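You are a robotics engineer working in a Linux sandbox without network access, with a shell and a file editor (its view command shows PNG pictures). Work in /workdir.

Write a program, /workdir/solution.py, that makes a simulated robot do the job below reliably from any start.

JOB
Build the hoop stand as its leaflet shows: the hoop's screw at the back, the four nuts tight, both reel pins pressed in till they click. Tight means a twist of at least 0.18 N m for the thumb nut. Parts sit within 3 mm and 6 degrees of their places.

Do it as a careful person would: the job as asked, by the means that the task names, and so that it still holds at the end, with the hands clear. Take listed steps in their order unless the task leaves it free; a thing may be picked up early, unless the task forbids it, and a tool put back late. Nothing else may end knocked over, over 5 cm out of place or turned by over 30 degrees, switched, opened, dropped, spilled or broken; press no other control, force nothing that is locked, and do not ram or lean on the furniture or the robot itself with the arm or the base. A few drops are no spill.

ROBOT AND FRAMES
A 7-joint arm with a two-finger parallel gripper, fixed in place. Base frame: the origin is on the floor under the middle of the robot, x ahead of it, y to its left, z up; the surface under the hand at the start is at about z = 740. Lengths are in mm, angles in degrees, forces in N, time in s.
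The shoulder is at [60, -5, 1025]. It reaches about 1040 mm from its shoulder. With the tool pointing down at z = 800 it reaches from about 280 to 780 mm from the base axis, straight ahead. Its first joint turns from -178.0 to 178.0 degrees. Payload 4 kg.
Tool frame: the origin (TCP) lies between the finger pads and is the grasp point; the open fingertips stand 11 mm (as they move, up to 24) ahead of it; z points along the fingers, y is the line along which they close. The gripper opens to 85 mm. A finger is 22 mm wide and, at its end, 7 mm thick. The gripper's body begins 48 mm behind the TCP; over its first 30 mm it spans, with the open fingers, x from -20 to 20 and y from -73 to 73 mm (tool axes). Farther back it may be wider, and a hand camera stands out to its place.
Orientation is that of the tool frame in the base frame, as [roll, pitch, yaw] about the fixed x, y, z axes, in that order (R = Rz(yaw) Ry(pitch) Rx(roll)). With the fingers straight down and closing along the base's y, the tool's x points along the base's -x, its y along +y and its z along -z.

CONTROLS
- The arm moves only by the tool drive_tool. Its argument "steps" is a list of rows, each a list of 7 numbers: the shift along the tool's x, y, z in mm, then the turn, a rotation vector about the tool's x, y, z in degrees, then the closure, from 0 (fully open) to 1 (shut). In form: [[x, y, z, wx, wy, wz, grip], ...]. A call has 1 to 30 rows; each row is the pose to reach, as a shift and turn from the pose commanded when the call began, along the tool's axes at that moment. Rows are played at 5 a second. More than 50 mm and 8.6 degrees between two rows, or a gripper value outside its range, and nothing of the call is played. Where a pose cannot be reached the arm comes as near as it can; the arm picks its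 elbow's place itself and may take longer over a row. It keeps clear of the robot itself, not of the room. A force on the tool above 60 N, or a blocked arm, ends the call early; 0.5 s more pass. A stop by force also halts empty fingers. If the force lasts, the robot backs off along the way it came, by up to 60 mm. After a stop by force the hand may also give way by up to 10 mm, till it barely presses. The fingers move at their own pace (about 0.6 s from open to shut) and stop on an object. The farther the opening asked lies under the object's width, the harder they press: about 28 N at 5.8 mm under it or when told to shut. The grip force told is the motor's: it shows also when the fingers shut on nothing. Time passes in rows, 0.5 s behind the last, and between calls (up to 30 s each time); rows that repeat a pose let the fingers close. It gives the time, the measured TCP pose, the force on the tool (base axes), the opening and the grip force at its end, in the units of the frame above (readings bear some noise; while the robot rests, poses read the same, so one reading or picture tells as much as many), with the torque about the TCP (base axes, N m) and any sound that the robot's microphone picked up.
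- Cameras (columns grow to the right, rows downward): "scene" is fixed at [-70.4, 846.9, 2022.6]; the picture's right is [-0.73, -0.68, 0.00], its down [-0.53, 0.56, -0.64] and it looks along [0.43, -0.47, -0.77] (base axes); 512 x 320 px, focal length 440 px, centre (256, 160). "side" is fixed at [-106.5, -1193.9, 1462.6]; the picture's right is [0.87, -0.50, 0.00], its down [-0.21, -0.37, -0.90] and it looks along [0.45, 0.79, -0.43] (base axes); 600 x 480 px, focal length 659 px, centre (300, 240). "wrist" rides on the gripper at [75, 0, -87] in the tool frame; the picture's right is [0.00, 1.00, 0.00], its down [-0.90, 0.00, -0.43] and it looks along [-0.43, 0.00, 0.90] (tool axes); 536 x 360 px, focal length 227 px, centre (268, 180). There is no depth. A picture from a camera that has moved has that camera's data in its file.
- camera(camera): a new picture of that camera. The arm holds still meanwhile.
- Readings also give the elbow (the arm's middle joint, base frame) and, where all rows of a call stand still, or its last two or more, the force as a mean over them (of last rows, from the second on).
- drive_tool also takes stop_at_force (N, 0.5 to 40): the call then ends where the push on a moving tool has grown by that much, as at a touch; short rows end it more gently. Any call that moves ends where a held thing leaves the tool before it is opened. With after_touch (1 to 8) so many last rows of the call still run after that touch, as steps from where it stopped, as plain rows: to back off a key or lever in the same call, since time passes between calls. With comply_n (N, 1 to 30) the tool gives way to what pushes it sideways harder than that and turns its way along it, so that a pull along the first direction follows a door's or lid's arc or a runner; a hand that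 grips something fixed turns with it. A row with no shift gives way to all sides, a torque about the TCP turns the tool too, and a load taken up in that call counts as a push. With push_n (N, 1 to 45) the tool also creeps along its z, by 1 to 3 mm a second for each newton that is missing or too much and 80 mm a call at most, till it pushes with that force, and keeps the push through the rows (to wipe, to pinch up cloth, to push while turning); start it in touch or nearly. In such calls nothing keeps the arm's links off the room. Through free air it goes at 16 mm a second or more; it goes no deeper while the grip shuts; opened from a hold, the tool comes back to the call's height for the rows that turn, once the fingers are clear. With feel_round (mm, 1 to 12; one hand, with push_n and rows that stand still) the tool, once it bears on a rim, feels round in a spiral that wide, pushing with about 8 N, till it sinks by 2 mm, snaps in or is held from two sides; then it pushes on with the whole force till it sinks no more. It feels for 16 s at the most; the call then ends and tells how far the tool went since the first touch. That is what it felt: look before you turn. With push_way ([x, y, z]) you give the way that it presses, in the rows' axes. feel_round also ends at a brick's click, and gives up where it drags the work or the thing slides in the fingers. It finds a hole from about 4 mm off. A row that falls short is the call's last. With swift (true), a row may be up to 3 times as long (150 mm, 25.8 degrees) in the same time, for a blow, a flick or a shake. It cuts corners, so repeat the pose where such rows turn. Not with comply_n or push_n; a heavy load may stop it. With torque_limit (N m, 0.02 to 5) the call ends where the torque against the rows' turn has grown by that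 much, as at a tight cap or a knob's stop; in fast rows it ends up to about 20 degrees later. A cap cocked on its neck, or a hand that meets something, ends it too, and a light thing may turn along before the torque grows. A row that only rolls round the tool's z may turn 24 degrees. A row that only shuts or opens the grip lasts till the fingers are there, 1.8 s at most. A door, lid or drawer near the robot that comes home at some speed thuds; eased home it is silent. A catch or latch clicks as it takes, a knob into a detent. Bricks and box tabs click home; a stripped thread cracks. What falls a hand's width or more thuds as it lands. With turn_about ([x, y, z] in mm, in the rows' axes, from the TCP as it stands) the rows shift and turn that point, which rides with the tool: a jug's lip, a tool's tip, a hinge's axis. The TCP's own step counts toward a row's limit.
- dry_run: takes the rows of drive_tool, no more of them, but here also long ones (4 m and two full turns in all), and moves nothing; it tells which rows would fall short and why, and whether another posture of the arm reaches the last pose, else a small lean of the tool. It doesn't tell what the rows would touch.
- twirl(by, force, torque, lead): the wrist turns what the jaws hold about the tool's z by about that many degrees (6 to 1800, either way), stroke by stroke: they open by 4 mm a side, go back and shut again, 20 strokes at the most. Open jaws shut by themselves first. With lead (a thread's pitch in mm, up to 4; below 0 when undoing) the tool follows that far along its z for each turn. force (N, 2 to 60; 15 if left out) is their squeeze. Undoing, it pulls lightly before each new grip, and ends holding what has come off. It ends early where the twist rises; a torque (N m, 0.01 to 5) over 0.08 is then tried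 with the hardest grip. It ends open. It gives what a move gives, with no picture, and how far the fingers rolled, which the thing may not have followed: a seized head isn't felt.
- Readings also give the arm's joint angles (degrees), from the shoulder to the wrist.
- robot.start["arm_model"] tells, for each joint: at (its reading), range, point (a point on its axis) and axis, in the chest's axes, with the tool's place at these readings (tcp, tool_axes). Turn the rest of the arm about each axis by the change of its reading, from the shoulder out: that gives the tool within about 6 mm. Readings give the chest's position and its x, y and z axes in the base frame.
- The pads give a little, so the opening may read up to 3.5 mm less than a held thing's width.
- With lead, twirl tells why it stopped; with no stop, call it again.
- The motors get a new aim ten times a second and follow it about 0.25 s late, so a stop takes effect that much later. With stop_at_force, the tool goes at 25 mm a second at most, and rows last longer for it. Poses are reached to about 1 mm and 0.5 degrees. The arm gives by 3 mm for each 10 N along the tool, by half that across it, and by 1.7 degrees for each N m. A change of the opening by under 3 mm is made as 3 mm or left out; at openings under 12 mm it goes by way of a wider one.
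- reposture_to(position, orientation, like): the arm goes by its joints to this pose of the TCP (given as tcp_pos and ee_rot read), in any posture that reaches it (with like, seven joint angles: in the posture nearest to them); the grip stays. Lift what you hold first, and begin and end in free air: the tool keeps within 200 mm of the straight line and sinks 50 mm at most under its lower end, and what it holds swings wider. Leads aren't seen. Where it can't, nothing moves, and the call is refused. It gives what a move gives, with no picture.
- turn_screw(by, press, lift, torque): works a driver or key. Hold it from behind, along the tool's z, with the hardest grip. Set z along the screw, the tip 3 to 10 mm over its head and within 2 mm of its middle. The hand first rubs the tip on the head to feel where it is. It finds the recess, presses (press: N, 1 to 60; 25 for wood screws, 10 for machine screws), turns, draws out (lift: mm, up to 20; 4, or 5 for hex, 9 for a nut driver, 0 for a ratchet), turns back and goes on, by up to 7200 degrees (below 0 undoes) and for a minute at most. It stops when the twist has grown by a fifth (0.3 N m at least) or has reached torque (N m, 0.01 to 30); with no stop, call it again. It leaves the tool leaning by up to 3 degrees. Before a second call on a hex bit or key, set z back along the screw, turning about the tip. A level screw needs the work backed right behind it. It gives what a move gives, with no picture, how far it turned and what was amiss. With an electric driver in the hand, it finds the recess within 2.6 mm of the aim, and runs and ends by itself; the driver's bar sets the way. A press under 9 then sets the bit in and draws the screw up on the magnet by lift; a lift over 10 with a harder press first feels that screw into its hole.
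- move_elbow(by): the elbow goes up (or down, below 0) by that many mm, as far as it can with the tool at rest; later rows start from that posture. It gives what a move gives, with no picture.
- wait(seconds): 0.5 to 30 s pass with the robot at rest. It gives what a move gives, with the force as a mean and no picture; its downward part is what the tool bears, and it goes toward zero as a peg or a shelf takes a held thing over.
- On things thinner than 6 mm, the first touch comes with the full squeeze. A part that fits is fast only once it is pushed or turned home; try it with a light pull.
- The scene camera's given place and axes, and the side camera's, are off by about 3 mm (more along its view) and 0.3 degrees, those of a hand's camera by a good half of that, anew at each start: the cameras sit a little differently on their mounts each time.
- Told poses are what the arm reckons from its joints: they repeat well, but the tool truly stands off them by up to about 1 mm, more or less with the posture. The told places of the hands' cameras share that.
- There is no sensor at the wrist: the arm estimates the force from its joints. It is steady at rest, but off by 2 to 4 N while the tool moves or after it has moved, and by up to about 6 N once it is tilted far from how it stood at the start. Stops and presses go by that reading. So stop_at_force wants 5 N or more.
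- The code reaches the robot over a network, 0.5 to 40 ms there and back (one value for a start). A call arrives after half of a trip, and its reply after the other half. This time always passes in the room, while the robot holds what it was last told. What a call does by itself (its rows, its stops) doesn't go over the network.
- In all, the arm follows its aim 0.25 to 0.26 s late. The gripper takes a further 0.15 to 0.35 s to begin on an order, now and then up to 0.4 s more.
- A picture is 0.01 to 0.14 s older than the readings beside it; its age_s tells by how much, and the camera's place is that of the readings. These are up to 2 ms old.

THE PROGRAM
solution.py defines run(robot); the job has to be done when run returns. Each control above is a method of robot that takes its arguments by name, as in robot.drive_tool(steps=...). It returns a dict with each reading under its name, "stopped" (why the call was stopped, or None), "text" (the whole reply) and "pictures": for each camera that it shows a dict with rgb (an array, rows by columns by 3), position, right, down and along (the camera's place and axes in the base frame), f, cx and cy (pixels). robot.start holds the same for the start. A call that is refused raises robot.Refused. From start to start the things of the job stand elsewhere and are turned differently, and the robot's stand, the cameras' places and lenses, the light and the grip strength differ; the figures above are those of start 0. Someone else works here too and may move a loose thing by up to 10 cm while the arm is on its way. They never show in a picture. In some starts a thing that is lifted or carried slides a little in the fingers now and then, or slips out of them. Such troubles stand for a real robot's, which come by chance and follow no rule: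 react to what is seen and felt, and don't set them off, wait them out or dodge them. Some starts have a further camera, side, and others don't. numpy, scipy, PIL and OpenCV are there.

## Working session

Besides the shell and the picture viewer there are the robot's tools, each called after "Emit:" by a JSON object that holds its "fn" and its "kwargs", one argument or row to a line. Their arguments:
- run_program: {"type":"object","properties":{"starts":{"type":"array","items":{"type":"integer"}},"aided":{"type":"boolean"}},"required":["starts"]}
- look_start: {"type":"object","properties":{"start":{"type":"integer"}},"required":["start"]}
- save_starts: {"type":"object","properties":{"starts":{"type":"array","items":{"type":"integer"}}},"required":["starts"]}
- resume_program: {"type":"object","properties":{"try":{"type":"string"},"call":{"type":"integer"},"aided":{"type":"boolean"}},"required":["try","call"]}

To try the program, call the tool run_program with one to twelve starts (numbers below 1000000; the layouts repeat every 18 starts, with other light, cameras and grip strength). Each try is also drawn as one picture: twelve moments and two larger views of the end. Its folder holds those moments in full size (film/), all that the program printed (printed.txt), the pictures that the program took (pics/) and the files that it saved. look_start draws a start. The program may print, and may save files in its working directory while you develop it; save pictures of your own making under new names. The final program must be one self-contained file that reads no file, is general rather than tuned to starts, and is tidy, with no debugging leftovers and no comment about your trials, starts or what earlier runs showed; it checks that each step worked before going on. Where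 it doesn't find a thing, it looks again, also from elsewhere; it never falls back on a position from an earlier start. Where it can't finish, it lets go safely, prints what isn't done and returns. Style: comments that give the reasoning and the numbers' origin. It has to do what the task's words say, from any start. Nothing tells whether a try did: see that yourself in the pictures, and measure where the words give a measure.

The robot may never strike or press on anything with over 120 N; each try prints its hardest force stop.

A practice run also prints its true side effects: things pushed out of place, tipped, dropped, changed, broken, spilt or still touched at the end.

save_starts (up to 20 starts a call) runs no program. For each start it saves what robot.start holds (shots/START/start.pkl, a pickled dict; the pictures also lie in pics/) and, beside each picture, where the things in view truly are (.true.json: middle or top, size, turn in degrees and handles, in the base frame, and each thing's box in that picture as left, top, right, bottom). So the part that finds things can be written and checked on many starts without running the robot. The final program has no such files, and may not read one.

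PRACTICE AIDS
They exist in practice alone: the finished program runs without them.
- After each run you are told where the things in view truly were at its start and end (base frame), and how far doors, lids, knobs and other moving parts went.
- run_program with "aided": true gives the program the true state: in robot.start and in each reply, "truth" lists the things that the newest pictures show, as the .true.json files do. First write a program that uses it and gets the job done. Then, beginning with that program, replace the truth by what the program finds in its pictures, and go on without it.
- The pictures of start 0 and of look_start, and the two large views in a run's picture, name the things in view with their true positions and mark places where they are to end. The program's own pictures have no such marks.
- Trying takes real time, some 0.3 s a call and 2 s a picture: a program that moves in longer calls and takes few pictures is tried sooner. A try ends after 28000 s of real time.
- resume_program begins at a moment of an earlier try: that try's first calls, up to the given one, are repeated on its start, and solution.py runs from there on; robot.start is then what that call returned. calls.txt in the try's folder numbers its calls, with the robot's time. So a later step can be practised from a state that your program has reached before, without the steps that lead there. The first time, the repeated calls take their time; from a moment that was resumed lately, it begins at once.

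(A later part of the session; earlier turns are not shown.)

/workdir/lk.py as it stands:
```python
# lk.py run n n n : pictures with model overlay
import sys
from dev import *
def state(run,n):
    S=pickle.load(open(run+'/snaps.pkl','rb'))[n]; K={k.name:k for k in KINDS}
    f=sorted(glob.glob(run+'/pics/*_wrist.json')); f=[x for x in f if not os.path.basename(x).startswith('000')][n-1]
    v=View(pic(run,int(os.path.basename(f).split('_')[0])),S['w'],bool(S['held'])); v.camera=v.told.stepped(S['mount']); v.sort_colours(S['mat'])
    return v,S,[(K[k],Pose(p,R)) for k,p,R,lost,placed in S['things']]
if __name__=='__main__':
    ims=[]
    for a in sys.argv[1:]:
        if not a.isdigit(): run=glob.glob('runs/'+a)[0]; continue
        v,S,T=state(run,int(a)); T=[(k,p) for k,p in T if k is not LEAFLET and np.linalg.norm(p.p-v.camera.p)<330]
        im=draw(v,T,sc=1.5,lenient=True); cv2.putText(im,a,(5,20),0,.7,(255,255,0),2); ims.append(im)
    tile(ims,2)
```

```bash
cd /workdir; cat src/d_world.py src/f_plan.py
```

```text
# ---------------------------------------------------------------- the things on the table

STEP = 2.5  # cell of the plans of the table; about a pixel of a survey picture
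HALF_TURN = Pose.flat(0, 0, 0, 180)


class Thing:
    """One thing on the table. A lost one keeps its last pose, so that the hand still avoids it.

    place: its pose in the base's frame once it is built in. failures: tool poses in which a grip on it failed.
    """

    def __init__(self, kind, pose):
        self.kind, self.pose, self.lost, self.place, self.failures = kind, pose, False, None, []

    @property
    def middle(self):
        return self.pose(self.kind.middle)


class Chart:
    """Pictures laid over each other on level planes: they agree only where a surface really is."""

    def __init__(self, views, corner, size):
        self.views, self.corner, self.size = views, np.array(corner, float), size
        x, y = np.meshgrid(corner[0] + STEP * np.arange(size[0]), corner[1] + STEP * np.arange(size[1]))
        self.weights = [np.float32(300 ** 2 / ((x - eye[0]) ** 2 + (y - eye[1]) ** 2 + (TABLE - eye[2]) ** 2))
                        for eye in (view.camera.p for view in views)]
        self.unexplained = [view.clear.copy() for view in views]

    def explain(self, thing):
        """Sets aside the pixels that a known thing accounts for."""
        for view, unexplained in zip(self.views, self.unexplained):
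            if thing.kind is LEAFLET:
                covered = view.silhouette(LEAFLET, thing.pose)
            else:
                covered = view.silhouette(thing.kind, thing.pose) * view.colour(thing.kind.colour)
            unexplained *= 1 - cv2.dilate(covered, np.ones((5, 5), np.uint8))

    def layer(self, colour, z):
        """For each cell at height z, the share of the pictures that show this colour there.

        A picture in which a known thing is in the way counts a quarter.
        """
        total = 0
        for view, weight, unexplained in zip(self.views, self.weights, self.unexplained):
            votes = np.dstack([view.colour(colour) * unexplained, 0.75 * unexplained + 0.25 * view.clear])
            total = total + weight[..., None] * cv2.warpPerspective(
                votes, view.plane(self.corner, STEP, z), self.size, flags=cv2.INTER_LINEAR | cv2.WARP_INVERSE_MAP)
        return total[..., 0] / (total[..., 1] + 0.01)

    def candidates(self, kind, rest, allowed):
        """The best few poses like `rest`, shifted and turned on the table, with their scores.

        A pose scores by the thing's colour within its cross-sections and by the lack of it round them.
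        """
        lying = rest.lean > 45
        levels = [rest(kind.middle)[2]] if lying or kind.height < 30 else [rest.p[2] + 4, rest.p[2] + kind.height - 4]
        if kind in (PIN, HOOP) and not lying:
            levels = [rest.p[2] + (17 if kind is PIN else 2)]  # the collar, the cloth
        layers = [self.layer(kind.colour, z) for z in levels]
        marks = self.layer(kind.mark, rest(kind.middle)[2]) if kind.mark else None
        reach = int((kind.size + 12) / STEP)
        cells = np.stack(np.meshgrid(*[STEP * np.arange(-reach, reach + 1)] * 2, [0.0]), -1)[:, :, 0]
        period = (180 if kind.reversible else 360) if lying else kind.period
        yaws = np.arange(0, max(period, 1), 5 if kind.size > 60 else 10)
        if kind is LEAFLET:  # it faces the robot
            yaws = yaws[heading(yaws + 90)[:, :2] @ (self.corner + STEP * np.array(self.size) / 2) > 0]
        best, turns = np.zeros(allowed.shape, np.float32), np.zeros(allowed.shape)
        for yaw in yaws:
            into = (Pose.flat(0, 0, 0, yaw) @ rest).inverse()
            score = 0
            for z, layer in zip(levels, layers):
                depth = kind.distance(into(cells + z * UP), kind.colours)
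                inside, outside = depth < 0.5, (depth < 10) & (kind.distance(into(cells + z * UP)) > 2.5)
                kernel = inside / inside.sum() - outside / outside.sum()
                score = score + cv2.filter2D(layer, -1, kernel, borderType=cv2.BORDER_CONSTANT) / len(levels)
            if kind.mark:
                inside = np.min([kind.distance(into(cells + z * UP), [kind.mark])
                                 for z in rest(kind.middle)[2] + np.array([0, 5])], 0) < 1
                marked = cv2.filter2D(marks, -1, inside / inside.sum(), borderType=cv2.BORDER_CONSTANT)
                score = score * np.minimum(marked / 0.1, 1) + 0.1 * marked
            turns[score > best] = yaw
            best = np.maximum(best, score)
        best *= allowed
        for _ in range(3):
            row, column = np.unravel_index(best.argmax(), best.shape)
            if best[row, column] > 0.2:
                yield best[row, column], Pose.flat(*(self.corner + STEP * np.array([column, row])), 0, turns[row, column]) @ rest
            cv2.circle(best, (int(column), int(row)), int(0.6 * kind.size / STEP), 0, -1)


class World:
    """The table and what stands on it, kept up to date from the hand camera's pictures."""

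    def __init__(self, views):
        self.things, self.mount, self.mat = [], np.zeros(6), mat_tone(views)
        for view in views:
            self.adopt(view)
        # The table is the hull of the largest patch of mat within the arm's reach.
        chart = Chart(views, (-700, -1200), (800, 960))
        mat = cv2.morphologyEx(np.uint8(chart.layer("mat", TABLE) > 0.4), cv2.MORPH_OPEN, np.ones((5, 5), np.uint8))
        patches = cv2.findContours(mat, cv2.RETR_EXTERNAL, cv2.CHAIN_APPROX_SIMPLE)[0]
        if not patches:
            raise Impasse("the table is not in sight")
        hull = cv2.convexHull(max(patches, key=cv2.contourArea))
        left, top, *size = cv2.boundingRect(hull)
        self.corner, self.size = chart.corner + STEP * np.array([left - 2, top - 2]), (size[0] + 4, size[1] + 4)
        self.table = cv2.fillPoly(np.zeros(self.size[::-1], np.uint8), [hull - [left - 2, top - 2]], 1)

    @property
    def centre(self):
        return self.corner + STEP * np.mean(np.nonzero(self.table), 1)[::-1]

    def adopt(self, view):
        view.camera = view.told.stepped(self.mount)
        view.sort_colours(self.mat)
        return view

    def all(self, kind):
        return [thing for thing in self.things if thing.kind is kind]

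    @property
    def base(self):
        return self.all(BASE)[0]

    def missing(self):
        return [kind for kind in KINDS if sum(not thing.lost for thing in self.all(kind)) < kind.count]

    def move(self, thing, pose):
        """Gives a thing its new pose; the parts that are built in go along with the base."""
        thing.pose, thing.lost = pose, False
        for part in self.things:
            if thing.kind is BASE and part.place is not None:
                part.pose = pose @ part.place

    def distances(self, points, skip=None):
        """For each solid that comes near, its distance from each of the points."""
        low, high = points.min(0) - 30, points.max(0) + 30
        for thing in self.things:
            if thing is not skip and np.linalg.norm(np.clip(thing.middle, low, high) - thing.middle) < thing.kind.size:
                local = thing.pose.inverse()(points)
                yield from (solid.distance(local) for solid in thing.kind.solids)

    def rests(self, kind):
        """The ways in which a loose thing may rest, each with the cells in which it may."""
        def top_of(thing):
            plan = (thing.pose(thing.kind.solids[0].corners)[:, :2] - self.corner) / STEP
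            return cv2.fillPoly(np.zeros_like(self.table), [np.int32(plan)], 1)

        grounds = [(TABLE, self.table)]
        if kind.grip and kind not in (PILLAR, BLOCK):
            grounds += [(TABLE + BASE.height, top_of(base)) for base in self.all(BASE)]
        if kind is PIN:
            yield from ((Pose((TABLE + 10) * UP), top_of(block)) for block in self.all(BLOCK))
        for z, cells in grounds:
            if kind is not PIN:
                yield Pose(z * UP), cells
            if kind.lying:
                yield kind.lying.shifted(z * UP), cells

    @staticmethod
    def measure(views, kind, pose, leeway=5.0):
        """Fits a resting thing in the four pictures that show it best."""
        views = sorted((view for view in views if view.sight(kind, pose) > 0.3),
                       key=lambda view: np.linalg.norm(view.camera.p - pose.p) / view.sight(kind, pose))[:4]
        turn = 6.0 if kind.period or pose.lean > 45 else 0.0
        return fit_edges(views, kind, pose, [leeway, leeway, 0, 0, 0, turn], (8, 4, 2, 1.5) if leeway > 2 else (3, 1.5))

    def search(self, views, kinds=KINDS):
        """Looks in these pictures for every thing of these kinds that is missing."""
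        chart = Chart(views, self.corner, self.size)
        for view, unexplained in zip(views, chart.unexplained):
            unexplained *= cv2.warpPerspective(self.table, view.plane(self.corner, STEP, TABLE), view.shape[::-1])
        for thing in self.things:
            if not thing.lost:
                chart.explain(thing)
        for kind in kinds:
            while kind in self.missing():
                found = [self.judge(views, kind, score, pose) for rest, cells in self.rests(kind)
                         for score, pose in chart.candidates(kind, rest, cells)]
                merit, pose = max(found, key=lambda pair: pair[0], default=(0, None))
                note('found', kind.name, [round(float(m), 2) for m, _ in found], pose); MERITS.append((kind.name, [round(float(m), 2) for m, p in found if p is pose or apart(p.p, pose.p) < 15]))  #DEV
                if merit < 0.3:
                    break
                if len(self.all(kind)) < kind.count:
                    self.things.append(Thing(kind, pose))
                    thing = self.things[-1]
                else:
                    thing = min((old for old in self.all(kind) if old.lost), key=lambda old: apart(old.pose.p, pose.p))
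                self.move(thing, pose)
                chart.explain(thing)

    def judge(self, views, kind, score, pose):
        """Merit and exact pose of a candidate."""
        if kind is LEAFLET:
            return score, pose
        if kind is BASE and self.all(BASE) and self.base.pose.gap(pose)[1] > 90:
            pose = pose @ HALF_TURN
        fit = self.measure(views, kind, pose)
        middle = fit.pose(kind.middle)
        if any(other.kind.distance(other.pose.inverse()(middle)) < 0 for other in self.things if not other.lost):
            return 0.0, pose
        # Only pins are laid out on their sides; anything else is taken as fallen on clear evidence alone.
        return np.sqrt(score * fit.share) * (0.9 if pose.lean > 45 and kind is not PIN else 1.0), fit.pose

    def refit(self, view, thing):
        """Measures a thing again in one close picture; False if its edges aren't there."""
        kind, pose = thing.kind, thing.pose
        turn = 6.0 if kind.period or pose.lean > 45 else 0.0
        fit = fit_edges([view], kind, pose, [1.5, 1.5, 0, 0, 0, turn / 4], (3, 2, 1.5))
        # Wider searches must do clearly better. Only its small screw tells the hoop's turn.
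        for yaw in (0, 10, -10, 20, -20) if kind is HOOP else (0,):
            wide = fit_edges([view], kind, pose @ Pose.flat(0, 0, 0, yaw), [5, 5, 0, 0, 0, turn], (10, 5, 2.5, 1.5))
            if wide.count > fit.count + (4 if kind is HOOP else 0.15 * fit.count):
                fit = wide
        note('  refit', kind.name, fit.share, fit.count, fit.pose.p - pose.p, wrap(fit.pose.yaw - pose.yaw))  #DEV
        good = fit.count >= 12 and fit.share > (0.3 if kind is BASE else 0.45)
        if good:
            self.move(thing, fit.pose)
        return good

    def notice_losses(self, view, sure=()):
        """Marks as lost the loose things that have left bare mat behind."""
        for thing in self.things:
            kind = thing.kind
            if not (thing.lost or thing in sure or kind is LEAFLET) and thing.place is None and view.sight(kind, thing.pose) > 0.6:
                covered = np.max([view.silhouette(kind, thing.pose, colour) for colour in kind.colours], 0)
                covered = cv2.erode(covered, np.ones((3, 3), np.uint8)) * view.clear
                bare = (covered * view.colour("mat")).sum() / max(covered.sum(), 1)
                thing.lost = covered.sum() > 100 and bare > (0.08 if kind is BASE else 0.5)
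                if thing.lost: note('lost', kind.name, thing.pose, bare)  #DEV

    def review(self, view, target=None, held=None):
        """Brings the near things up to date from one picture. The target is lost unless its edges are found."""
        def near(thing):
            if thing.kind is BASE:
                return apart(thing.middle, view.camera.p) < 250
            return (thing.place is None and thing.kind is not LEAFLET and view.sight(thing.kind, thing.pose) > 0.5
                    and np.linalg.norm(thing.middle - view.camera.p) < 250 + thing.kind.size)

        sure = [thing for thing in self.things
                if thing is held or not thing.lost and (thing is target or near(thing)) and self.refit(view, thing)]
        self.notice_losses(view, sure)
        if target and target not in sure:
            target.lost = True
        kinds = [kind for kind in self.missing() if kind is not LEAFLET]
        if kinds:
            self.search([view], kinds)

    def calibrate(self, views):
        """Finds the camera's seat on the hand from pictures of the base with the hand turned several ways.

        These close pictures also tell, by the holes, which way round the base stands.
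        """
        fit = max((fit_edges(views, BASE, pose, [3, 3, 0.5, 0, 0, 1], (6, 3, 2, 1.5), calibrate=True)
                   for pose in (self.base.pose, self.base.pose @ HALF_TURN)), key=lambda way: way.count)
        note('calibrate', fit.pose, fit.share, fit.mount)  #DEV
        if fit.share > 0.4:
            self.mount = fit.mount
            self.move(self.base, Pose([*fit.pose.p[:2], TABLE], fit.pose.R))
        return fit.share > 0.4


# ---------------------------------------------------------------- planning

TIGHT_SPOT = 1.5  # the crowding of a hand that has 2.5 mm to spare


def tip_ahead(opening):
    """How far the fingertips stand ahead of the TCP: they swing on 57 mm links, 11 when open, 25 when shut."""
    return np.sqrt(57.15 ** 2 - (opening / 2 - 5) ** 2) - 32.1


def box_points(spacing, *sides):
    axes = [np.linspace(low, high, int(np.ceil((high - low) / spacing)) + 1) for low, high in sides]
    grid = np.stack(np.meshgrid(*axes), -1).reshape(-1, 3)
    return grid[((grid == grid.min(0)) | (grid == grid.max(0))).any(1)]


@functools.lru_cache(None)
def hand_points(opening):
    """Points on the hand in the tool frame: fingertip, finger, knuckle; palm, body and camera (6 mm oversize)."""
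    tip, pad = tip_ahead(opening), opening / 2
    finger = np.vstack([box_points(5.5, (-11, 11), (pad, pad + 7), (tip - 8, tip)),
                        box_points(7, (-11, 11), (pad, pad + 14), (tip - 45, tip - 8)),
                        box_points(10, (-20, 20), (max(pad, 10), pad + 32), (-48, tip - 45))])
    return np.vstack([finger, finger * [1, -1, 1],
                      box_points(10, (-20, 20), (-55, 55), (-78, -48)),
                      box_points(16, (-61, 51), (-51, 51), (-300, -72)),
                      box_points(14, (39, 106), (-51, 51), (-126, -74))])


def crowding(world, pose, opening, skip=None):
    """The cost of bringing the hand straight down to this pose: 0 in free air, infinite if it would touch.

    Heights are known better than places, so what lies just under the fingertips costs little.
    """
    points = pose(hand_points(round(opening)))
    if points[:, 2].min() < TABLE + 1:
        return np.inf
    cost = 0.0
    for distance in world.distances(np.vstack([points + z * UP for z in (0, 5, 35)]), skip):
        if distance.min() < 1.2:
            return np.inf
        cost += 4 * np.exp(-distance[len(points):].min() / 2.5)
    return cost


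def cheapest(options, price):
    """The (cost, result) of the best option. Options are (least cost, item); price(item) gives (more cost, result)."""
    best = (np.inf, None)
    for least, item in sorted(options, key=lambda option: option[0]):
        if least > best[0] - 0.3:
            break
        more, result = price(item)
        if least + more < best[0]:
            best = (least + more, result)
    return best


class Seat:
    """A part's place in the base's frame, `depth` under the height at which it may first touch.

    Within `slack` of its place the part is past every edge on which it could catch.
    """

    def __init__(self, kind, at, z, depth, slack, force=6.0):
        self.kind, self.pose, self.depth, self.slack, self.force = kind, Pose([*at, z]), depth, slack, force
        self.part, self.done = None, False


class Grip:
    """The pads' middles (10 behind the tips) on a part's `spot`, raised till no finger corner is under `floor`."""

    def __init__(self, part, spot, yaw, tilt, width, floor):
        point, lean = part(spot), np.radians(abs(tilt))
        rise = max(floor - (point[2] - 10 * np.cos(lean) - 11 * np.sin(lean)), 0)
        self.pose = tool(point + rise * UP, yaw, tilt) @ Pose([0, 0, 10 - tip_ahead(width)])
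        self.part, self.width, self.tilt, self.opening, self.crowding = part, width, tilt, None, None
        self.hold = self.pose.inverse() @ part
        self.slant = 180 - self.hold.lean  # the tool's lean when the part stands upright


# Grips on a lying pin as (place along it, width, turn from its foot, tilt). With the fingers leaning
# toward the foot it can go straight into its hole; the others serve to lay it down elsewhere.
PIN_GRIPS = ([(place, 6, 0, tilt) for place in (38, 45) for tilt in (55, 50, 62)]
             + [(place, width, turn, 0) for place, width in ((36, 6), (48, 6), (60, 6), (69, 6), (15, 18), (8, 18))
                for turn in (0, 180)] + [(35, 70, turn, 0) for turn in (90, -90)])
TILTS = (0, 10, -10, 20, -20, 25, 32, 40, 50, 60)


def grips(kind, pose):
    """Every way to grip a part that stands or lies like this."""
    width, height, floor = kind.grip
    if pose.lean < 45:
        spots = [(0 * UP, yaw) for yaw in range(0, 360, 15)]
        if kind.wall:
            spots = [(kind.wall[0] * heading(way), pose.yaw + way + side) for way in kind.wall[1] for side in (90, -90)]
        if kind is BLOCK:
            spots = [(x * heading(0), pose.yaw + side) for x in (0, 18, -18, 34, -34) for side in (0, 180)]
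        return [Grip(pose, spot + height * UP, yaw, tilt, width, pose.p[2] + floor) for spot, yaw in spots for tilt in TILTS]
    ground = pose.p[2] - kind.lying.p[2]
    ways = [pose] + [pose @ Pose(kind.height * UP, rot([180, 0, 0]))] * kind.reversible
    choices = PIN_GRIPS if kind is PIN else [(height, width, 0, 60), (height, width, 0, 50), (kind.height / 2, width, 0, 0)]
    return [Grip(way, place * UP, bearing(-way.R[:, 2]) + turn, tilt, span, ground + 1.5)
            for way in ways for place, span, turn, tilt in choices]


class Planner:
    """Chooses grips, turns, resting places and routes that the arm reaches and that leave room round the hand."""

    def __init__(self, arm, world):
        self.arm, self.chain, self.world = arm, arm.chain, world

    def strain(self, pose):
        """A small cost that keeps the last joint near its middle."""
        return 0.003 * abs(self.chain.polar(pose)[5])

    def price(self, pose, opening, rise, skip=None):
        return crowding(self.world, pose, opening, skip) if self.chain.reaches(pose, rise) else np.inf

    def seating(self, thing, grip, seat):
        """Cost and pose, in the base's frame, of the best turn in which to bring the part to its seat."""
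        def price(place):
            pose = self.world.base.pose @ place @ grip.hold.inverse()
            return self.price(pose, grip.width + 10, seat.depth + 75, thing), place

        places = [seat.pose @ Pose.flat(0, 0, 0, turn) for turn in range(0, 360, thing.kind.period or 15)]
        return cheapest([(self.strain(self.world.base.pose @ place @ grip.hold.inverse()), place) for place in places], price)

    def grip(self, thing, seat=None, steady=False):
        """The best grip for bringing a thing to its seat, or without a seat the best upright one; None if there is none.

        A grip costs 2.5 for each further grip that it calls for. With steady, the hand would rather not turn.
        """
        def detour(grip):
            if seat is None or grip.slant <= thing.kind.tilt:
                return 0.0
            return 2.5 if grip.slant < 65 or thing.kind is PIN else 5.0

        def least_cost(grip):
            cost = 0.012 * abs(grip.tilt) + self.strain(grip.pose) + detour(grip)
            cost += 1.5 * sum(np.less(grip.pose.gap(failure), (6, 20)).all() for failure in thing.failures)
            return cost + (0.7 if steady and self.arm.pose.gap(grip.pose)[1] > 7 else 0.0)

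        def price(grip):
            if not self.chain.reaches(grip.pose, 120):
                return np.inf, None
            grip.crowding, grip.opening = min((crowding(self.world, grip.pose, opening), opening)
                                              for opening in (min(grip.width + 20, 85), grip.width + 13, grip.width + 8))
            if grip.crowding < np.inf:  # nor may the jaws catch anything else as they shut
                grip.crowding = max(grip.crowding, crowding(self.world, grip.pose, grip.width, thing))
            if seat and grip.crowding < np.inf and not detour(grip):
                return grip.crowding + min(self.seating(thing, grip, seat)[0], 2.5), grip
            return grip.crowding, grip

        choices = [grip for grip in grips(thing.kind, thing.pose) if seat or grip.tilt == 0]
        return cheapest([(least_cost(grip), grip) for grip in choices], price)[1]

    def hindrance(self, thing, seat):
        """A loose neighbour without which the thing could be gripped with ease, and a grip on that neighbour."""
        world = self.world
        loose = [other for other in world.things if other.kind.grip and other is not thing and other.place is None and not other.lost]
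        for other in sorted(loose, key=lambda other: other.kind.distance(other.pose.inverse()(thing.middle)))[:3]:
            world.things.remove(other)
            grip = self.grip(thing, seat)
            world.things.append(other)
            if grip and grip.crowding < TIGHT_SPOT and self.grip(other):
                return other, self.grip(other)
        return None, None

    def lookout(self, grip):
        """The grip's pose drawn back along the fingers, which brings the part to the picture's middle."""
        poses = [grip.pose @ Pose([0, 0, -back]) for back in (65, 90, 120, 160)]
        return next((pose for pose in poses if self.price(pose, grip.opening, 60) < 0.5), grip.pose.shifted(80 * UP))

    def resting_place(self, thing, grip):
        """A pose on free table for the held part, from which it can be gripped better."""
        world, kind = self.world, thing.kind
        if kind is BLOCK:  # it is no part of the stand, and has to stay within 50 of its place
            poses = [grip.part.shifted(30 * heading(way)) for way in range(0, 360, 20)]
            return max((pose for pose in poses if self.price(pose @ grip.hold.inverse(), grip.width + 12, 60, thing) < 1), default=None,
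                       key=lambda pose: min((near.min() for near in world.distances(pose(kind.solids[0].rim + 5 * UP), thing)), default=99))
        upright = grip.slant < 65 and kind is not PIN
        rest = Pose(TABLE * UP) if upright else kind.lying.shifted(TABLE * UP)
        if not upright and (grip.pose @ grip.hold).lean < 45:
            return None
        inland = cv2.distanceTransform(world.table, cv2.DIST_L2, 3)[::8, ::8] * STEP
        rows, columns = np.nonzero(inland > kind.size + 40)
        spots = np.c_[world.corner + 8 * STEP * np.c_[columns, rows], 0 * rows]
        room = np.min(list(world.distances(spots + (TABLE + 5) * UP, thing)), 0) - kind.size
        options = []
        for spot, free in zip(spots, room):
            azimuth, radius = bearing(spot - self.chain.foot), apart(spot, self.chain.foot)
            if free > 12 and 330 < radius < 680:
                cost = 3 * np.exp(-free / 25) + apart(spot, thing.pose.p) / 400 + abs(radius - 550) / 200
                options.append((cost, (spot, azimuth)))

        def price(option):
            spot, azimuth = option
            poses = [Pose.flat(*spot, azimuth + turn) @ rest for turn in (range(0, 360, 30) if upright else (0, 30, -30, 60, -60))]
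            return cheapest([(self.strain(pose @ grip.hold.inverse()), pose) for pose in poses], price_turn)

        def price_turn(pose):
            cost = self.price(pose @ grip.hold.inverse(), grip.width + 12, 120, thing)
            if not upright:
                follow = grips(kind, pose)[0]
                cost += self.price(follow.pose, follow.width + 13, 120, thing)
            return cost, pose

        return cheapest(sorted(options, key=lambda option: option[0])[:60], price)[1]

    def route(self, goal, held=None, hold=None):
        """The middle part of the way to the goal: round the arm's foot, as low as leaves 18 mm over everything.

        Where the leaflet is in the way, or the arm can't lift so far out, the hand is drawn in toward the robot.
        """
        def corners_over(polar, level, limit):
            z = max(polar[2], level)
            return [np.r_[polar[:2], z if polar[1] <= limit else min(z, polar[2] + 60), polar[3:]],
                    np.r_[polar[0], min(polar[1], limit), z, polar[3:]]]

        chain, angles = self.chain, self.chain.solve(goal)
        if angles is None:
            raise Trouble("a pose is out of reach")
        start, end = chain.polar(self.arm.pose, self.arm.joints[6]), chain.polar(goal, angles[6])
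        points = hand_points(round(self.arm.width))[::2]
        if held:
            points = np.vstack([points, hold(held.kind.points)])
        ways = sorted(itertools.product(np.arange(min(start[2], end[2]), 1150, 20), (1000, 660, 580, 480, 380)),
                      key=lambda way: way[0] - way[1] / 4)
        for margin, way in itertools.product((18, 6), ways):
            corners = corners_over(start, *way) + corners_over(end, *way)[::-1]
            poses = chain.between(corners)
            swept = np.vstack([pose(points) for pose in poses])
            if (swept[:, 2].min() > TABLE + margin
                    and all(distance.min() > margin for distance in self.world.distances(swept, held))
                    and all(chain.solve(chain.pose(np.r_[corner[:5], 0])) is not None
                            for corner in corners if not np.array_equal(corner, start))):
                return poses
        raise Trouble("there is no free way to a pose")
```

```bash
cd /workdir; cat src/g_job.py; cat st.sh ed.py
```

```text
# ---------------------------------------------------------------- the job

TIGHT = 0.26  # N m asked of the wrist; the task wants 0.18, and the rest covers the error of its estimate


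def seats():
    """The leaflet's steps. Heights over the table: base 22, pillars 77, seat ring 86, hoop 102, rods 123.

    A nut sinks 6 onto its stud before the thread takes it; a pin's stub is 10 long and tight in its hole.
    """
    return ([Seat(PILLAR, rod, 22, 101, 15) for rod in RODS]
            + [Seat(SEAT, MIDDLE, 77, 46, 15), Seat(HOOP, MIDDLE, 86, 6, 2.2), Seat(CLAMP, MIDDLE, 102, 21, 6)]
            + [Seat(NUT, rod, 117, 6, 2.2) for rod in RODS]
            + [Seat(PIN, hole, 12, 10, 7, force=12) for hole in (BACK_HOLE, MIDDLE_HOLE)]
            + [Seat(GREEN, MIDDLE_HOLE, 32, 50, 12), Seat(PURPLE, BACK_HOLE, 32, 50, 12), Seat(CUSHION, RECESS, 12, 10, 5)])


class Job:
    """The steps of the work. While a part is `held`, `hold` is its latest measured pose in the tool frame."""

    def __init__(self, robot):
        self.arm, self.seats, self.scene = Arm(robot), seats(), View(robot.start["pictures"]["scene"])
        self.world = self.planner = self.front = self.held = self.grip = self.hold = None
        self.moved_aside = []

    # -------- moving and looking

    def travel(self, goal):
        """Straight up, over, and straight down to the goal."""
        arm = self.arm
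        poses = self.planner.route(goal, self.held, self.hold)
        note('travel', goal.p, 'top', max(pose.p[2] for pose in poses))  #DEV
        free = arm.pose.gap(poses[0])[0] < 1 or arm.line(poses[0])
        if abs(arm.joints[2]) > 30:  # the elbow has sagged to one side
            arm.call("move_elbow", by=200)
        free = free and arm.drive(poses[:0:-2][::-1])
        if free and arm.pose.gap(poses[-1])[0] > 8:
            arm.call("move_elbow", by=200)
            free = arm.line(poses[-1])
        if not free or arm.pose.gap(poses[-1])[0] > 8 or (poses[-1].gap(goal)[0] > 1 and not arm.line(goal)):
            raise Trouble("the arm did not get to its pose")

    def look(self, target=None):
        view = self.world.adopt(self.arm.view())
        note('look', PICTURES[0], self.arm.pose.p)  #DEV
        if self.held:
            self.held.pose = self.arm.pose @ self.hold
        snapshot(self)  #DEV
        self.world.review(view, target, self.held)
        return view

    def views_from(self, poses):
        views = []
        for pose in poses:
            if self.planner.price(pose, 85, 0) < 0.1:
                self.travel(pose)
                views.append(self.arm.view())
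        return views

    def sweep(self):
        """Pictures of the whole table, from two arcs that pass over the leaflet."""
        arcs = ((440, 1180, 10, (55, 20, -20, -55)), (700, 1200, 20, (-50, -17, 17, 50)))
        return self.views_from(
            viewpoint(self.arm.chain.foot + radius * heading(self.front + turn) + height * UP, self.front + turn, tilt)
            for radius, height, tilt, turns in arcs for turn in turns)

    def circle(self, place):
        """Closer pictures of one place, with the hand turned four ways."""
        foot = self.arm.chain.foot
        azimuth = bearing(place - foot)
        eye = foot + np.clip(apart(place, foot), 380, 680) * heading(azimuth)
        return self.views_from(viewpoint(eye + height * UP, azimuth + turn, tilt)
                               for turn, height, tilt in ((0, 1080, 20), (120, 1030, 0), (40, 1000, -10), (-120, 1030, 0)))

    def survey(self):
        """Finds the table in the scene camera's picture and all else with the hand camera."""
        self.planner = Planner(self.arm, World([self.scene]))
        self.front = bearing(self.planner.world.centre - self.arm.chain.foot[:2])
        self.arm.jaws(85)
        self.arm.lift(max(1090 - self.arm.pose.p[2], 0))
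        views = self.sweep()
        self.world = self.planner.world = world = World(views)
        world.search(views, [BASE, LEAFLET])
        if not world.all(BASE):
            raise Trouble("the stand's base is not in sight")
        close = [world.adopt(view) for view in self.circle(world.base.pose.p)]
        if not world.calibrate(close):
            raise Trouble("the stand's base could not be measured")
        world.search([world.adopt(view) for view in views + close])

    def find(self, kind):
        """The loose things of a kind, nearest first. If none is known, looks where one was, then everywhere."""
        def loose():
            return [thing for thing in world.all(kind) if not thing.lost and thing.place is None]

        world = self.world
        places = [thing.pose.p for thing in world.all(kind) if thing.lost][:1]
        corners = [self.arm.chain.foot + radius * heading(self.front + turn) for turn in (45, 0, -45) for radius in (380, 680)]
        for place in places + [None] + corners:
            if loose():
                break
            self.arm.jaws(85)
            views = [world.adopt(view) for view in (self.sweep() if place is None else self.circle(place))]
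            note('find', kind.name, place, PICTURES[0])  #DEV
            for view in views:
                world.notice_losses(view)
            world.search(views)
        if not loose():
            raise Impasse(f"a {kind.name} is not to be found")
        return sorted(loose(), key=lambda thing: apart(thing.pose.p, self.arm.chain.foot))

    # -------- taking and putting down

    def approach(self, thing, grip, seat=None):
        """Brings the open jaws round a thing after a close look at it; returns the grip as it is then."""
        arm = self.arm
        for _ in range(4):
            arm.jaws(grip.opening)
            self.travel(self.planner.lookout(grip))
            self.look(thing)
            if thing.lost:
                raise Trouble(f"the {thing.kind.name} is not where it was")
            planned, grip = grip, self.planner.grip(thing, seat, steady=True)
            if grip is None:
                raise Trouble(f"there is no room to grip the {thing.kind.name}")
            note('grip', thing.kind.name, thing.pose, grip.pose.p, 'yaw', bearing(grip.pose.R[:, 1]) + 90, 'tilt', grip.tilt, 'w', grip.width, grip.opening, 'slant', grip.slant)  #DEV
            if np.less(planned.pose.gap(grip.pose), (15, 25)).all():
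                break
        if grip.opening != planned.opening:
            arm.jaws(grip.opening)
        hover = grip.pose.shifted(45 * UP)
        if not np.less(arm.pose.gap(hover), (25, 8)).all():
            self.travel(hover)
        arm.settle(hover, 1.0)
        # The force estimate drifts in motion, so only a second stop is taken as a touch.
        if arm.sink(grip.pose, 7) > 2 and arm.sink(grip.pose, 7) > 2:
            thing.failures.append(grip.pose)
            arm.lift(45)
            raise Trouble(f"the fingers met something beside the {thing.kind.name}")
        arm.settle(grip.pose, 0.4 if thing.place else 0.8)
        return grip

    def take(self, thing, grip, seat=None):
        arm = self.arm
        grip = self.approach(thing, grip, seat)
        arm.jaws(0)
        if not -4.5 < arm.width - grip.width < 4:
            thing.failures.append(grip.pose)
            self.let_go(grip.opening)
            raise Trouble(f"the jaws did not shut on the {thing.kind.name}")
        # The jaws centre the part between them; the tool's other errors stay.
        grip.hold = grip.hold.shifted(-grip.pose.inverse()(arm.pose.p) * [1, 0, 1])
        self.held, self.grip, self.hold, arm.span = thing, grip, grip.hold, arm.width
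        thing.place = None

    def let_go(self, opening):
        self.arm.jaws(min(opening, 85))
        self.held = None
        self.arm.lift(75)

    def gauge(self, view):
        """Measures the held part in the fingers: as it was gripped, unless a slide between the pads fits far better."""
        tcp, kind = self.arm.pose, self.held.kind
        twist = 1.5 if kind.wall else 0.2  # a ring's curved wall may rock between the pads
        pads = tcp @ Pose([0, 0, tip_ahead(self.arm.width) - 10])
        firm, slid = (fit_edges([view], kind, tcp @ self.grip.hold, leeway, windows, pads, lenient=True) for leeway, windows in (
            ([1.0, 0.7, 0.3, 0.2, 0.7, twist], (4, 2.5, 1.5, 1.5)), ([4, 0.7, 6, 0.2, 8, twist], (16, 10, 6, 3, 1.5, 1.5))))
        note('  gauge', kind.name, 'firm', firm.share, firm.count, (tcp @ self.grip.hold).step_to(firm.pose), 'slid', slid.share, slid.count, (tcp @ self.grip.hold).step_to(slid.pose))  #DEV
        if slid.count > 1.2 * firm.count + 3:
            self.grip.hold = self.hold = tcp.inverse() @ slid.pose
        elif firm.share > 0.3:
            self.hold = tcp.inverse() @ firm.pose

    def aim(self, place, height):
        """Brings the held part `height` over place(), by pictures. Returns the tool's pose with the part there."""
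        goal = place() @ self.hold.inverse()
        for _ in range(4):
            high = goal.shifted((height + 14) * UP)
            if not np.less(self.arm.pose.gap(high), (20, 12)).all():
                self.travel(high)
            else:
                self.arm.settle(high, 1.0)
            self.gauge(self.look())
            before, goal = goal, place() @ self.hold.inverse()
            if np.less(before.gap(goal), (2.5, 2.5)).all():
                break
        self.arm.settle(goal.shifted(height * UP))
        return goal

    def put_down(self):
        """Sets the held part on free table, or failing that back where it was taken."""
        thing, grip = self.held, self.grip
        pose = self.planner.resting_place(thing, grip) or grip.part
        note('put down', thing.kind.name, pose)  #DEV
        self.arm.press(self.aim(lambda: pose, 10), 5, stride=3)
        thing.pose = pose
        self.let_go(grip.width + 12)

    # -------- building in

    def feel_in(self, seat, goal, pitch, probes):
        """Lowers the part; where it catches, lifts it a little and tries the next point of a sunflower spiral."""
        arm, level, misses = self.arm, np.inf, 0
        while misses < probes:
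            left = arm.press(Pose([*arm.pose.p[:2], goal.p[2]], goal.R), seat.force)
            note('  probe', left, (arm.pose.p - goal.p)[:2])  #DEV
            if left < seat.slack:
                return True
            if left < level - 3:
                centre, level, misses = arm.pose.p, left, 0
            misses += 1
            arm.lift(3)
            aside = centre + pitch * np.sqrt(misses) * heading(137.5 * misses)
            arm.settle(Pose([*aside[:2], arm.pose.p[2]], goal.R), 0.35)
        arm.line(goal.shifted((seat.depth + 12) * UP))
        return False

    def insert(self, seat, place):
        thing, arm = self.held, self.arm
        arm.sounds = ""
        for pitch, probes in ((0.55, 9), (0.75, 16)):
            goal = self.aim(lambda: self.world.base.pose @ place, seat.depth + 6)
            if self.world.base.lost:
                raise Trouble("the stand's base is not where it was")
            if self.feel_in(seat, goal, pitch, probes):
                break
        else:
            raise Trouble(f"the {thing.kind.name} would not go in")
        if thing.kind is PIN:  # it clicks at about 15 N
            left = arm.press(Pose([*arm.pose.p[:2], goal.p[2]], goal.R), 24, stride=2)
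            note('  pressed', left, arm.sounds)  #DEV
            place = place if "snap" in arm.sounds else place.shifted(max(left, 0) * UP)
        seat.part, seat.done = thing, thing.kind is not NUT and (thing.kind is not PIN or "snap" in arm.sounds)
        thing.place, thing.pose = place, self.world.base.pose @ place
        self.let_go(self.grip.width + 10)

    def choose(self, seat):
        """A part for this seat and a grip on it. If all lie in tight spots, a neighbour is moved aside first."""
        things = self.find(seat.kind)
        plans = [(thing, self.planner.grip(thing, seat)) for thing in things]
        plans = sorted(((thing, grip) for thing, grip in plans if grip), key=lambda plan: plan[1].crowding > TIGHT_SPOT)
        if not plans or plans[0][1].crowding > TIGHT_SPOT:
            other, grip = self.planner.hindrance(things[0], seat)
            if other and other not in self.moved_aside:
                note('ASIDE', other.kind.name)  #DEV
                self.take(other, grip)
                self.moved_aside.append(other)
                self.put_down()
                return self.choose(seat)
        if not plans:
            raise Trouble(f"there is no room to grip a {seat.kind.name}")
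        return plans[0]

    def fill(self, seat):
        """Fetches a part and builds it in. One that can't be gripped as its seat needs is first set down elsewhere."""
        if seat.part:
            return self.confirm(seat)
        self.find(BASE)
        thing, grip = self.choose(seat)
        for _ in range(3):
            self.take(thing, grip, seat)
            place = self.planner.seating(thing, self.grip, seat)[1] if self.grip.slant <= seat.kind.tilt else None
            if place:
                self.insert(seat, place)
                return self.confirm(seat)
            self.put_down()
            grip = self.planner.grip(thing, seat)
            if grip is None:
                break
        raise Trouble(f"no grip on the {seat.kind.name} suits its place")

    def confirm(self, seat):
        """Checks in a picture that the part sits in its place."""
        thing, view = seat.part, self.look()
        fit = fit_edges([view], thing.kind, thing.pose, [1.5, 1.5, 1.5, 1, 1, 3], (6, 3, 1.5, 1.5), lenient=True)
        note('CONFIRM', thing.kind.name, fit.share, fit.count, thing.pose.step_to(fit.pose))  #DEV

    def reach_for(self, seat):
        """Brings the open jaws, upright, round a part that is built in."""
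        self.find(BASE)
        seat.part.lost = False
        grip = self.planner.grip(seat.part)
        if grip is None:
            raise Trouble(f"there is no room to grip the {seat.kind.name}")
        return self.approach(seat.part, grip)

    def screw(self, seat, most):
        """Turns a nut (pitch 1) until it is tight, by `most` degrees at most. Returns how far the fingers rolled."""
        arm, turned = self.arm, 0.0
        self.reach_for(seat)
        seat.done = False
        while not seat.done and turned < most - 30:
            reply = arm.call("twirl", by=min(most - turned, 900), lead=1, torque=TIGHT)
            turned += reply["fingers rolled"]
            seat.done = "torque asked" in arm.stopped
            if arm.stopped and not seat.done:
                break
        place = seat.part.place
        place.p[2] = max(place.p[2] - turned / 360, 111)
        seat.part.pose = self.world.base.pose @ place
        reason = arm.stopped
        self.let_go(45)
        note('SCREW', turned, seat.done, reason)  #DEV
        if reason and not seat.done:
            raise Trouble(f"a nut could not be turned: {reason}")
        return turned

    def tighten(self, nuts):
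        """Goes round the nuts crosswise until none of them gives any more."""
        for _ in range(4):
            turns = [self.persist(self.screw, seat, 2900) for seat in nuts]
            if max(turns) < 90 and all(seat.done for seat in nuts):
                return
        raise Impasse("the nuts do not stay tight")

    def click(self, seat):
        """Presses a pin that has not clicked yet again, harder and with the hand upright."""
        grip = self.reach_for(seat)
        self.arm.jaws(0)
        self.arm.sounds = ""
        self.arm.press(grip.pose.shifted(-10 * UP), 34, stride=2)
        seat.done = "snap" in self.arm.sounds
        seat.part.place = seat.pose
        self.let_go(grip.opening)

    # -------- the whole

    def recover(self):
        """Empties the hand after a mishap. A part that slipped out is no longer an obstacle where it hung."""
        if self.held and self.arm.span:
            self.arm.call("wait", seconds=1.0)
            self.put_down()
        elif self.held:
            self.held.pose, self.held.lost, self.held = Pose(self.arm.pose.p * [1, 1, 0]), True, None

    def persist(self, step, *arguments):
        """Does a step, and after a mishap does it again."""
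        for _ in range(8):
            try:
                self.recover()
                return step(*arguments)
            except Trouble as trouble:
                print(f"Trying again: {trouble}.")
                note('TROUBLE', trouble)  #DEV
        raise Impasse("the same step keeps failing")

    def build(self):
        self.persist(self.survey)
        nuts = [seat for seat in self.seats if seat.kind is NUT]
        for index, seat in enumerate(self.seats):
            if index in SKIP: continue  #DEV
            note('STEP', index, seat.kind.name, 'call', CALLS[0])  #DEV
            self.persist(self.fill, seat)
            if seat.kind is NUT:
                if 'twirl' in SKIP: seat.done = True; continue  #DEV
                # A nut meets the clamp ring after about 2050 degrees. Tightened alone it would tip
                # the ring, so the first is only run down.
                self.persist(self.screw, seat, 1800 if seat is nuts[0] else 2900)
                if seat is nuts[-1]:
                    self.tighten(nuts)
            elif not seat.done:
                self.persist(self.click, seat)

    def withdraw(self):
        """Sets down what is held and takes the hand clear."""
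        try:
            self.recover()
        except Trouble:
            if self.arm.span:  # lower it straight down until it rests on something
                self.arm.press(self.arm.pose.shifted((TABLE - self.arm.pose.p[2]) * UP), 6)
                self.let_go(self.grip.width + 12)
        if self.world:
            self.travel(viewpoint(self.arm.chain.foot + 440 * heading(self.front) + 1130 * UP, self.front, 20))


def run(robot):
    LOG[0] = open('log.txt', 'w')  #DEV
    job = Job(robot)
    try:
        job.build()
    except Impasse as impasse:
        print(f"Stopped: {impasse}.")
    try:
        job.withdraw()
    except (Trouble, Impasse) as trouble:
        print(f"The hand could not be taken clear: {trouble}.")
    undone = [seat.kind.name for seat in job.seats if not seat.done]
    print("Not done: " + ", ".join(undone) + "." if undone else "The hoop stand is built.")
    note('END', CALLS[0]); pickle.dump(SNAPS, open('snaps.pkl', 'wb'))  #DEV
#!/bin/bash
# st.sh runprefix : compact per-try statistics
for d in runs/$1_start*; do python - $d <<'P'
import sys,re
d=sys.argv[1]; out=[]; 
for l in open(d+'/log.txt'):
    w=l.split()
    if len(w)<2: continue
    if w[1]=='STEP': out.append('|'+w[2]+':')
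    elif w[1]=='probe': out[-1]+='.'
    elif w[1]=='put': out[-1]+='P'
    elif w[1]=='ASIDE': out[-1]+='A'
    elif w[1]=='lost': out[-1]+='L'
    elif w[1]=='find': out[-1]+='F'
    elif w[1]=='TROUBLE' and out: out[-1]+='T'
    elif w[1]=='SCREW': out[-1]+='(%d%s)'%(float(w[2]),'t' if w[3]=='True' else '')
print(d.split('start')[1],''.join(out))
P
done
def sub(f,*pairs):
    s=open(f).read()
    for a,b in zip(pairs[::2],pairs[1::2]):
        assert s.count(a)==1,(f,a,s.count(a)); s=s.replace(a,b)
    open(f,'w').write(s)
def cut(f,a,b,new):
    s=open(f).read(); i=s.index(a); j=s.index(b,i) if b else len(s); open(f,'w').write(s[:i]+new+s[j:])
```

```bash
cd /workdir; for f in old/e21.py old/e22.py; do echo "== $f"; cat $f; done; ls runs | tail -15; cat runs/027*/printed.txt | head -120
```

```text
== old/e21.py
import numpy as np
def run(robot):
    f=open('log.txt','w')
    def show(tag,o):
        print(tag,o['time'],o['tcp_pos'],o['ee_rot'],'F',o['wrist_force'],'Mz',o['moment'][2],'w',o['grip_width'],o['grip_force'],'j',o['joint angles'][2],o['joint angles'][6],(o['stopped'] or '')[:60],o.get('heard') or '',file=f,flush=True); return o
    def truth():
        o=robot.camera(camera='wrist')
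        print('    ',[(t['name'][-4:],t['centre'],t['yaw']) for t in o['truth'] if 'base' in t['name'] or 'nut' in t['name'] and np.hypot(t['centre'][0]-436,t['centre'][1]+14)<30],file=f,flush=True)
    def roll(tag,by,g,step=24,lead=1,hold=0,quiet=False,**kw):
        n=int(np.ceil(abs(by)/step))
        rows=[[0,0,lead*by*min(k,n)/n/360,0,0,by*min(k,n)/n,g] for k in range(1,n+1+hold)]
        o=robot.drive_tool(steps=rows,**kw)
        return o if quiet else show(tag,o)
    def jaws(g): return show('jaws',robot.drive_tool(steps=[[0]*6+[g]]))
    OPEN=1-33/85
    def stroke(by,step,lead=1):
        n=int(round(by/step)); z=lead*by/360
        rows=[[0]*6+[1]]+[[0,0,z*k/n,0,0,by*k/n,1] for k in range(1,n+1)]+[[0,0,z,0,0,by,1],[0,0,z,0,0,by,OPEN]]+[[0,0,z,0,0,by*k/n,OPEN] for k in range(n-1,-1,-1)]
        show('stroke %d %d'%(by,step),robot.drive_tool(steps=rows)); truth()
    roll('back',-120,OPEN,step=8,lead=0); truth()
    for step in (24,24,24,20,20,20): stroke(240,step)
    for step in (12,15): stroke(step*13,step)
    jaws(1)
    for k in range(16):
        roll('slow',15,1,step=5); truth()
    for rep in range(2):
        jaws(OPEN); ms=[roll('back',-30,OPEN,step=10,lead=0,quiet=True)['moment'][2] for k in range(8)]; print('free',ms,np.mean(ms),file=f); jaws(1)
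        ms=[]
        for k in range(16):
            ms.append(roll('slow',15,1,step=5,lead=0,quiet=k%4!=3)['moment'][2])
            if k%4==3: truth()
        print('held',ms,np.mean(ms),file=f)
    jaws(OPEN); roll('back',-240,OPEN,step=8,lead=0); stroke(240,24,0)
== old/e22.py
import numpy as np
def run(robot):
    f=open('log.txt','w')
    def show(tag,o):
        print(tag,o['time'],o['tcp_pos'],o['ee_rot'],'F',o['wrist_force'],'Mz',o['moment'][2],'w',o['grip_width'],o['grip_force'],'j',o['joint angles'][2],o['joint angles'][6],(o['stopped'] or '')[:60],o.get('heard') or '',file=f,flush=True); return o
    def truth():
        o=robot.camera(camera='wrist')
        print('    ',[(t['name'][-4:],t['centre'],t['yaw']) for t in o['truth'] if 'base' in t['name'] or 'nut' in t['name'] and np.hypot(t['centre'][0]-436,t['centre'][1]+14)<30],file=f,flush=True)
    def roll(tag,by,g,step=24,lead=1,hold=0,quiet=False,**kw):
        n=int(np.ceil(abs(by)/step))
        rows=[[0,0,lead*by*min(k,n)/n/360,0,0,by*min(k,n)/n,g] for k in range(1,n+1+hold)]
        o=robot.drive_tool(steps=rows,**kw)
        return o if quiet else show(tag,o)
    def jaws(g): return show('jaws',robot.drive_tool(steps=[[0]*6+[g]]))
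    OPEN=1-33/85
    def stroke(by,step,lead=1):
        n=int(round(by/step)); z=lead*by/360
        rows=[[0]*6+[1]]+[[0,0,z*k/n,0,0,by*k/n,1] for k in range(1,n+1)]+[[0,0,z,0,0,by,1],[0,0,z,0,0,by,OPEN]]+[[0,0,z,0,0,by*k/n,OPEN] for k in range(n-1,-1,-1)]
        show('stroke %d %d'%(by,step),robot.drive_tool(steps=rows))
    roll('back',-120,OPEN,step=10,lead=0)
    for k in range(8): stroke(240,20)
    for k in range(3):
        o=show('twirl',robot.twirl(by=720,force=60,torque=.28,lead=1 if k==0 else 0)); print(o['fingers rolled'],o['strokes'],o['stopped'],file=f); truth()
    roll('back',-90,OPEN,step=10,lead=0); jaws(1)
    R=[roll('s',5,1,step=5,lead=0,quiet=True) for k in range(14)]
    print([o['grip_width'] for o in R],[o['moment'][2] for o in R],[o['grip_force'] for o in R],file=f); truth(); jaws(OPEN)
    for k in range(2):
        roll('back',-90,OPEN,step=10,lead=0); jaws(1); roll('cont',90,1,step=5,lead=0); truth(); jaws(OPEN)
022_start38
023_start38
023_start40
023_start44
024_start213
024_start214
024_start215
024_start216
024_start217
024_start218
024_start219
024_start220
025_start216
026_start216
027_start216
```

```bash
cd /workdir; cat mock.py; cat hl.py; cat dev.py; nproc
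```

```text
from dev import *
import sys
class Refused(Exception): pass
class Mock:
    Refused=Refused
    def __init__(s,l):
        s.start=pickle.load(open(f'shots/{l}/start.pkl','rb')); s.ch=Chain(s.start)
        s.pose=Pose(s.start['tcp_pos'],Rotation.from_euler('xyz',s.start['ee_rot'],degrees=True).as_matrix()); s.w=85; s.t=0; s.j7=s.start['joint angles'][6]; s.job=None; s.turn={}
    def reply(s,stopped=None,**kw):
        s.j7=s.ch.polar(s.pose,s.j7)[5]
        return dict(time=s.t,tcp_pos=np.round(s.pose.p,1).tolist(),ee_rot=Rotation.from_matrix(s.pose.R).as_euler('xyz',degrees=True).round(1).tolist(),wrist_force=0,grip_width=s.w,stopped=stopped,**{'joint angles':[0]*6+[round(s.j7)]},**kw)
    def drive_tool(s,steps,stop_at_force=None):
        p0=s.pose; heard=None
        for r in steps:
            P=p0.stepped(np.array(r[:6])); d,a=s.pose.gap(P); assert d<=50 and a<=8.6,(d,a); s.pose=P; s.t+=.2
            s.j7=s.ch.polar(s.pose,s.j7)[5]
            if abs(s.j7)>176: print('j7!',s.j7)
        s.t+=.5
        if stop_at_force and s.job.held: s.pose=s.pose.shifted((2+.35*stop_at_force)*UP); heard='snap'
        g=steps[-1][6]
        if g<1: s.w=85*(1-g)
        elif not s.job.held: s.w=LAST[0].width
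        return s.reply(heard=heard)
    def wait(s,seconds): s.t+=seconds; return s.reply()
    def twirl(s,by,lead,torque):
        k=tuple(np.round(s.pose.p[:2]/20)); t=s.turn.get(k,0); d=min(by,2050-t); s.turn[k]=t+d; s.t+=d/13+10
        return s.reply('the torque asked for' if d<by else None,**{'fingers rolled':d})
LAST=[None]
def go(l):
    r=Mock(l); job=r.job=Job(r); D=pickle.load(open(f'v/world{l}.pkl','rb')); K={k.name:k for k in KINDS}
    W=World.__new__(World); W.corner,W.size,W.table=D[-1]; W.things=[Thing(K[n],Pose(p,R)) for n,p,R in D[:-1]]
    job.world=W; job.planner=Planner(job.arm,W); job.front=bearing(W.centre-job.arm.chain.foot[:2])
    job.survey=lambda:None; job.look=lambda t=None:None; job.gauge=job.confirm=lambda v:None
    ap=job.approach; out=[]
    def approach(thing,grip,seat=None):
        g=LAST[0]=ap(thing,grip,seat)
        c=crowding(W,g.pose,g.opening)
        if thing.place is None and (g.tilt>10 or c>.5 or g.slant>12 or not seat): out.append('%s t%d s%d w%d o%d c%.1f'%(thing.kind.name.split()[0 if thing.kind is not PIN else 1],g.tilt,g.slant,g.width,g.opening,c))
        return g
    job.approach=approach; pd=job.put_down
    def put_down(): out.append('PARK'); pd()
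    job.put_down=put_down; t0=time.time()
    try: job.build(); job.withdraw()
    except Impasse as e: print('IMPASSE',e)
    print(l,'%.0fs robot, %.0fs cpu'%(r.t,time.time()-t0),'; '.join(out),flush=True)
if __name__=='__main__':
    L=[int(a) for a in sys.argv[1:]]; LOG[0]=open('/tmp/mock%d.log'%L[0],'w')
    for l in L: go(l)
def mk(l):
    r=Mock(l); job=r.job=Job(r); D=pickle.load(open(f'v/world{l}.pkl','rb')); K={k.name:k for k in KINDS}
    W=World.__new__(World); W.corner,W.size,W.table=D[-1]; W.things=[Thing(K[n],Pose(p,R)) for n,p,R in D[:-1]]
    return W,Planner(job.arm,W)
# hl.py run n ... : held part zoomed with firm model
import sys
from lk import *
ims=[]
for a in sys.argv[1:]:
    if not a.isdigit(): run=glob.glob('runs/'+a)[0]; continue
    v,S,T=state(run,int(a)); K={k.name:k for k in KINDS}[S['held']]; P=Pose(*S['tcp'])@Pose(*S['hold'])
    im=draw(v,[(K,P)],sc=6,lenient=True); raw=cv2.resize(v.rgb.astype(np.uint8)[...,::-1],None,fx=6,fy=6,interpolation=cv2.INTER_CUBIC)
    for x in (raw,im): ims.append(np.ascontiguousarray(x[6*150:6*270,6*222:6*314]))
tile(ims,4)
import glob,pickle,os,json,time,numpy as np,cv2
for f in sorted(glob.glob('/workdir/src/*.py')): exec(compile(open(f).read(),f,'exec'),globals())
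from tools_common import load,truth,save,lp
np.set_printoptions(precision=2,suppress=True,linewidth=200)
def pic(run,n):
    P=json.load(open(f'{run}/pics/{n:03d}_wrist.json')); P['rgb']=cv2.imread(f'{run}/pics/{n:03d}_wrist.png')[...,::-1].copy(); return P
PAL={'mat':(0,110,60),'cream':(255,255,220),'wood':(170,100,40),'teal':(0,200,220),'green':(0,255,0),'purple':(200,0,255),'red':(255,0,0),'brass':(255,220,0)}
def labels(v):
    im=np.zeros(v.rgb.shape,np.uint8)
    for k,c in PAL.items(): im[v.colour(k)>0]=c
    im[v.clear==0]//=2
    return im
def draw(v,items,sc=3,window=1.5,lenient=False,crop=None):
    im=cv2.resize(np.clip(v.rgb*(.6+.6*v.clear[...,None]),0,255).astype(np.uint8),None,fx=sc,fy=sc,interpolation=cv2.INTER_CUBIC)
    for kind,pose in items:
        pts,n,px,f=find_edges(v,v.camera,kind,pose,window,lenient)
        if not len(pts): continue
        for a,b,ok in zip(v.project(pose(pts)),px,f):
            good=ok and np.linalg.norm(a-b)<.8
            cv2.circle(im,tuple(np.round(((a+.5)*sc-.5)*16).astype(int).tolist()),16,(0,255,0) if good else (255,0,0),-1,cv2.LINE_AA,4)
    if crop:
        c=v.project(items[0][1](items[0][0].middle))*sc; im=cv2.getRectSubPix(im,(crop,crop),tuple(map(float,c)))
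    return im
def tile(ims,c,path='/workdir/v/a.png'):
    H=max(i.shape[0] for i in ims);W=max(i.shape[1] for i in ims)
    ims=[cv2.copyMakeBorder(np.ascontiguousarray(i),0,H-i.shape[0],0,W-i.shape[1],0) for i in ims]
    while len(ims)%c: ims.append(ims[0]*0)
    save(path,np.vstack([np.hstack(ims[i:i+c]) for i in range(0,len(ims),c)]))
SURVEYS={int(d.split('start')[1])%18:d for d in sorted(glob.glob('/workdir/runs/02[12]_start*')) if os.path.exists(d+'/c3.pkl')}
def survey(l): return [lp(f'{SURVEYS[l]}/{n}.pkl')['P'] for n in [f's{i}' for i in range(8)]+[f'c{i}' for i in range(4)] if os.path.exists(f'{SURVEYS[l]}/{n}.pkl')]
2
```

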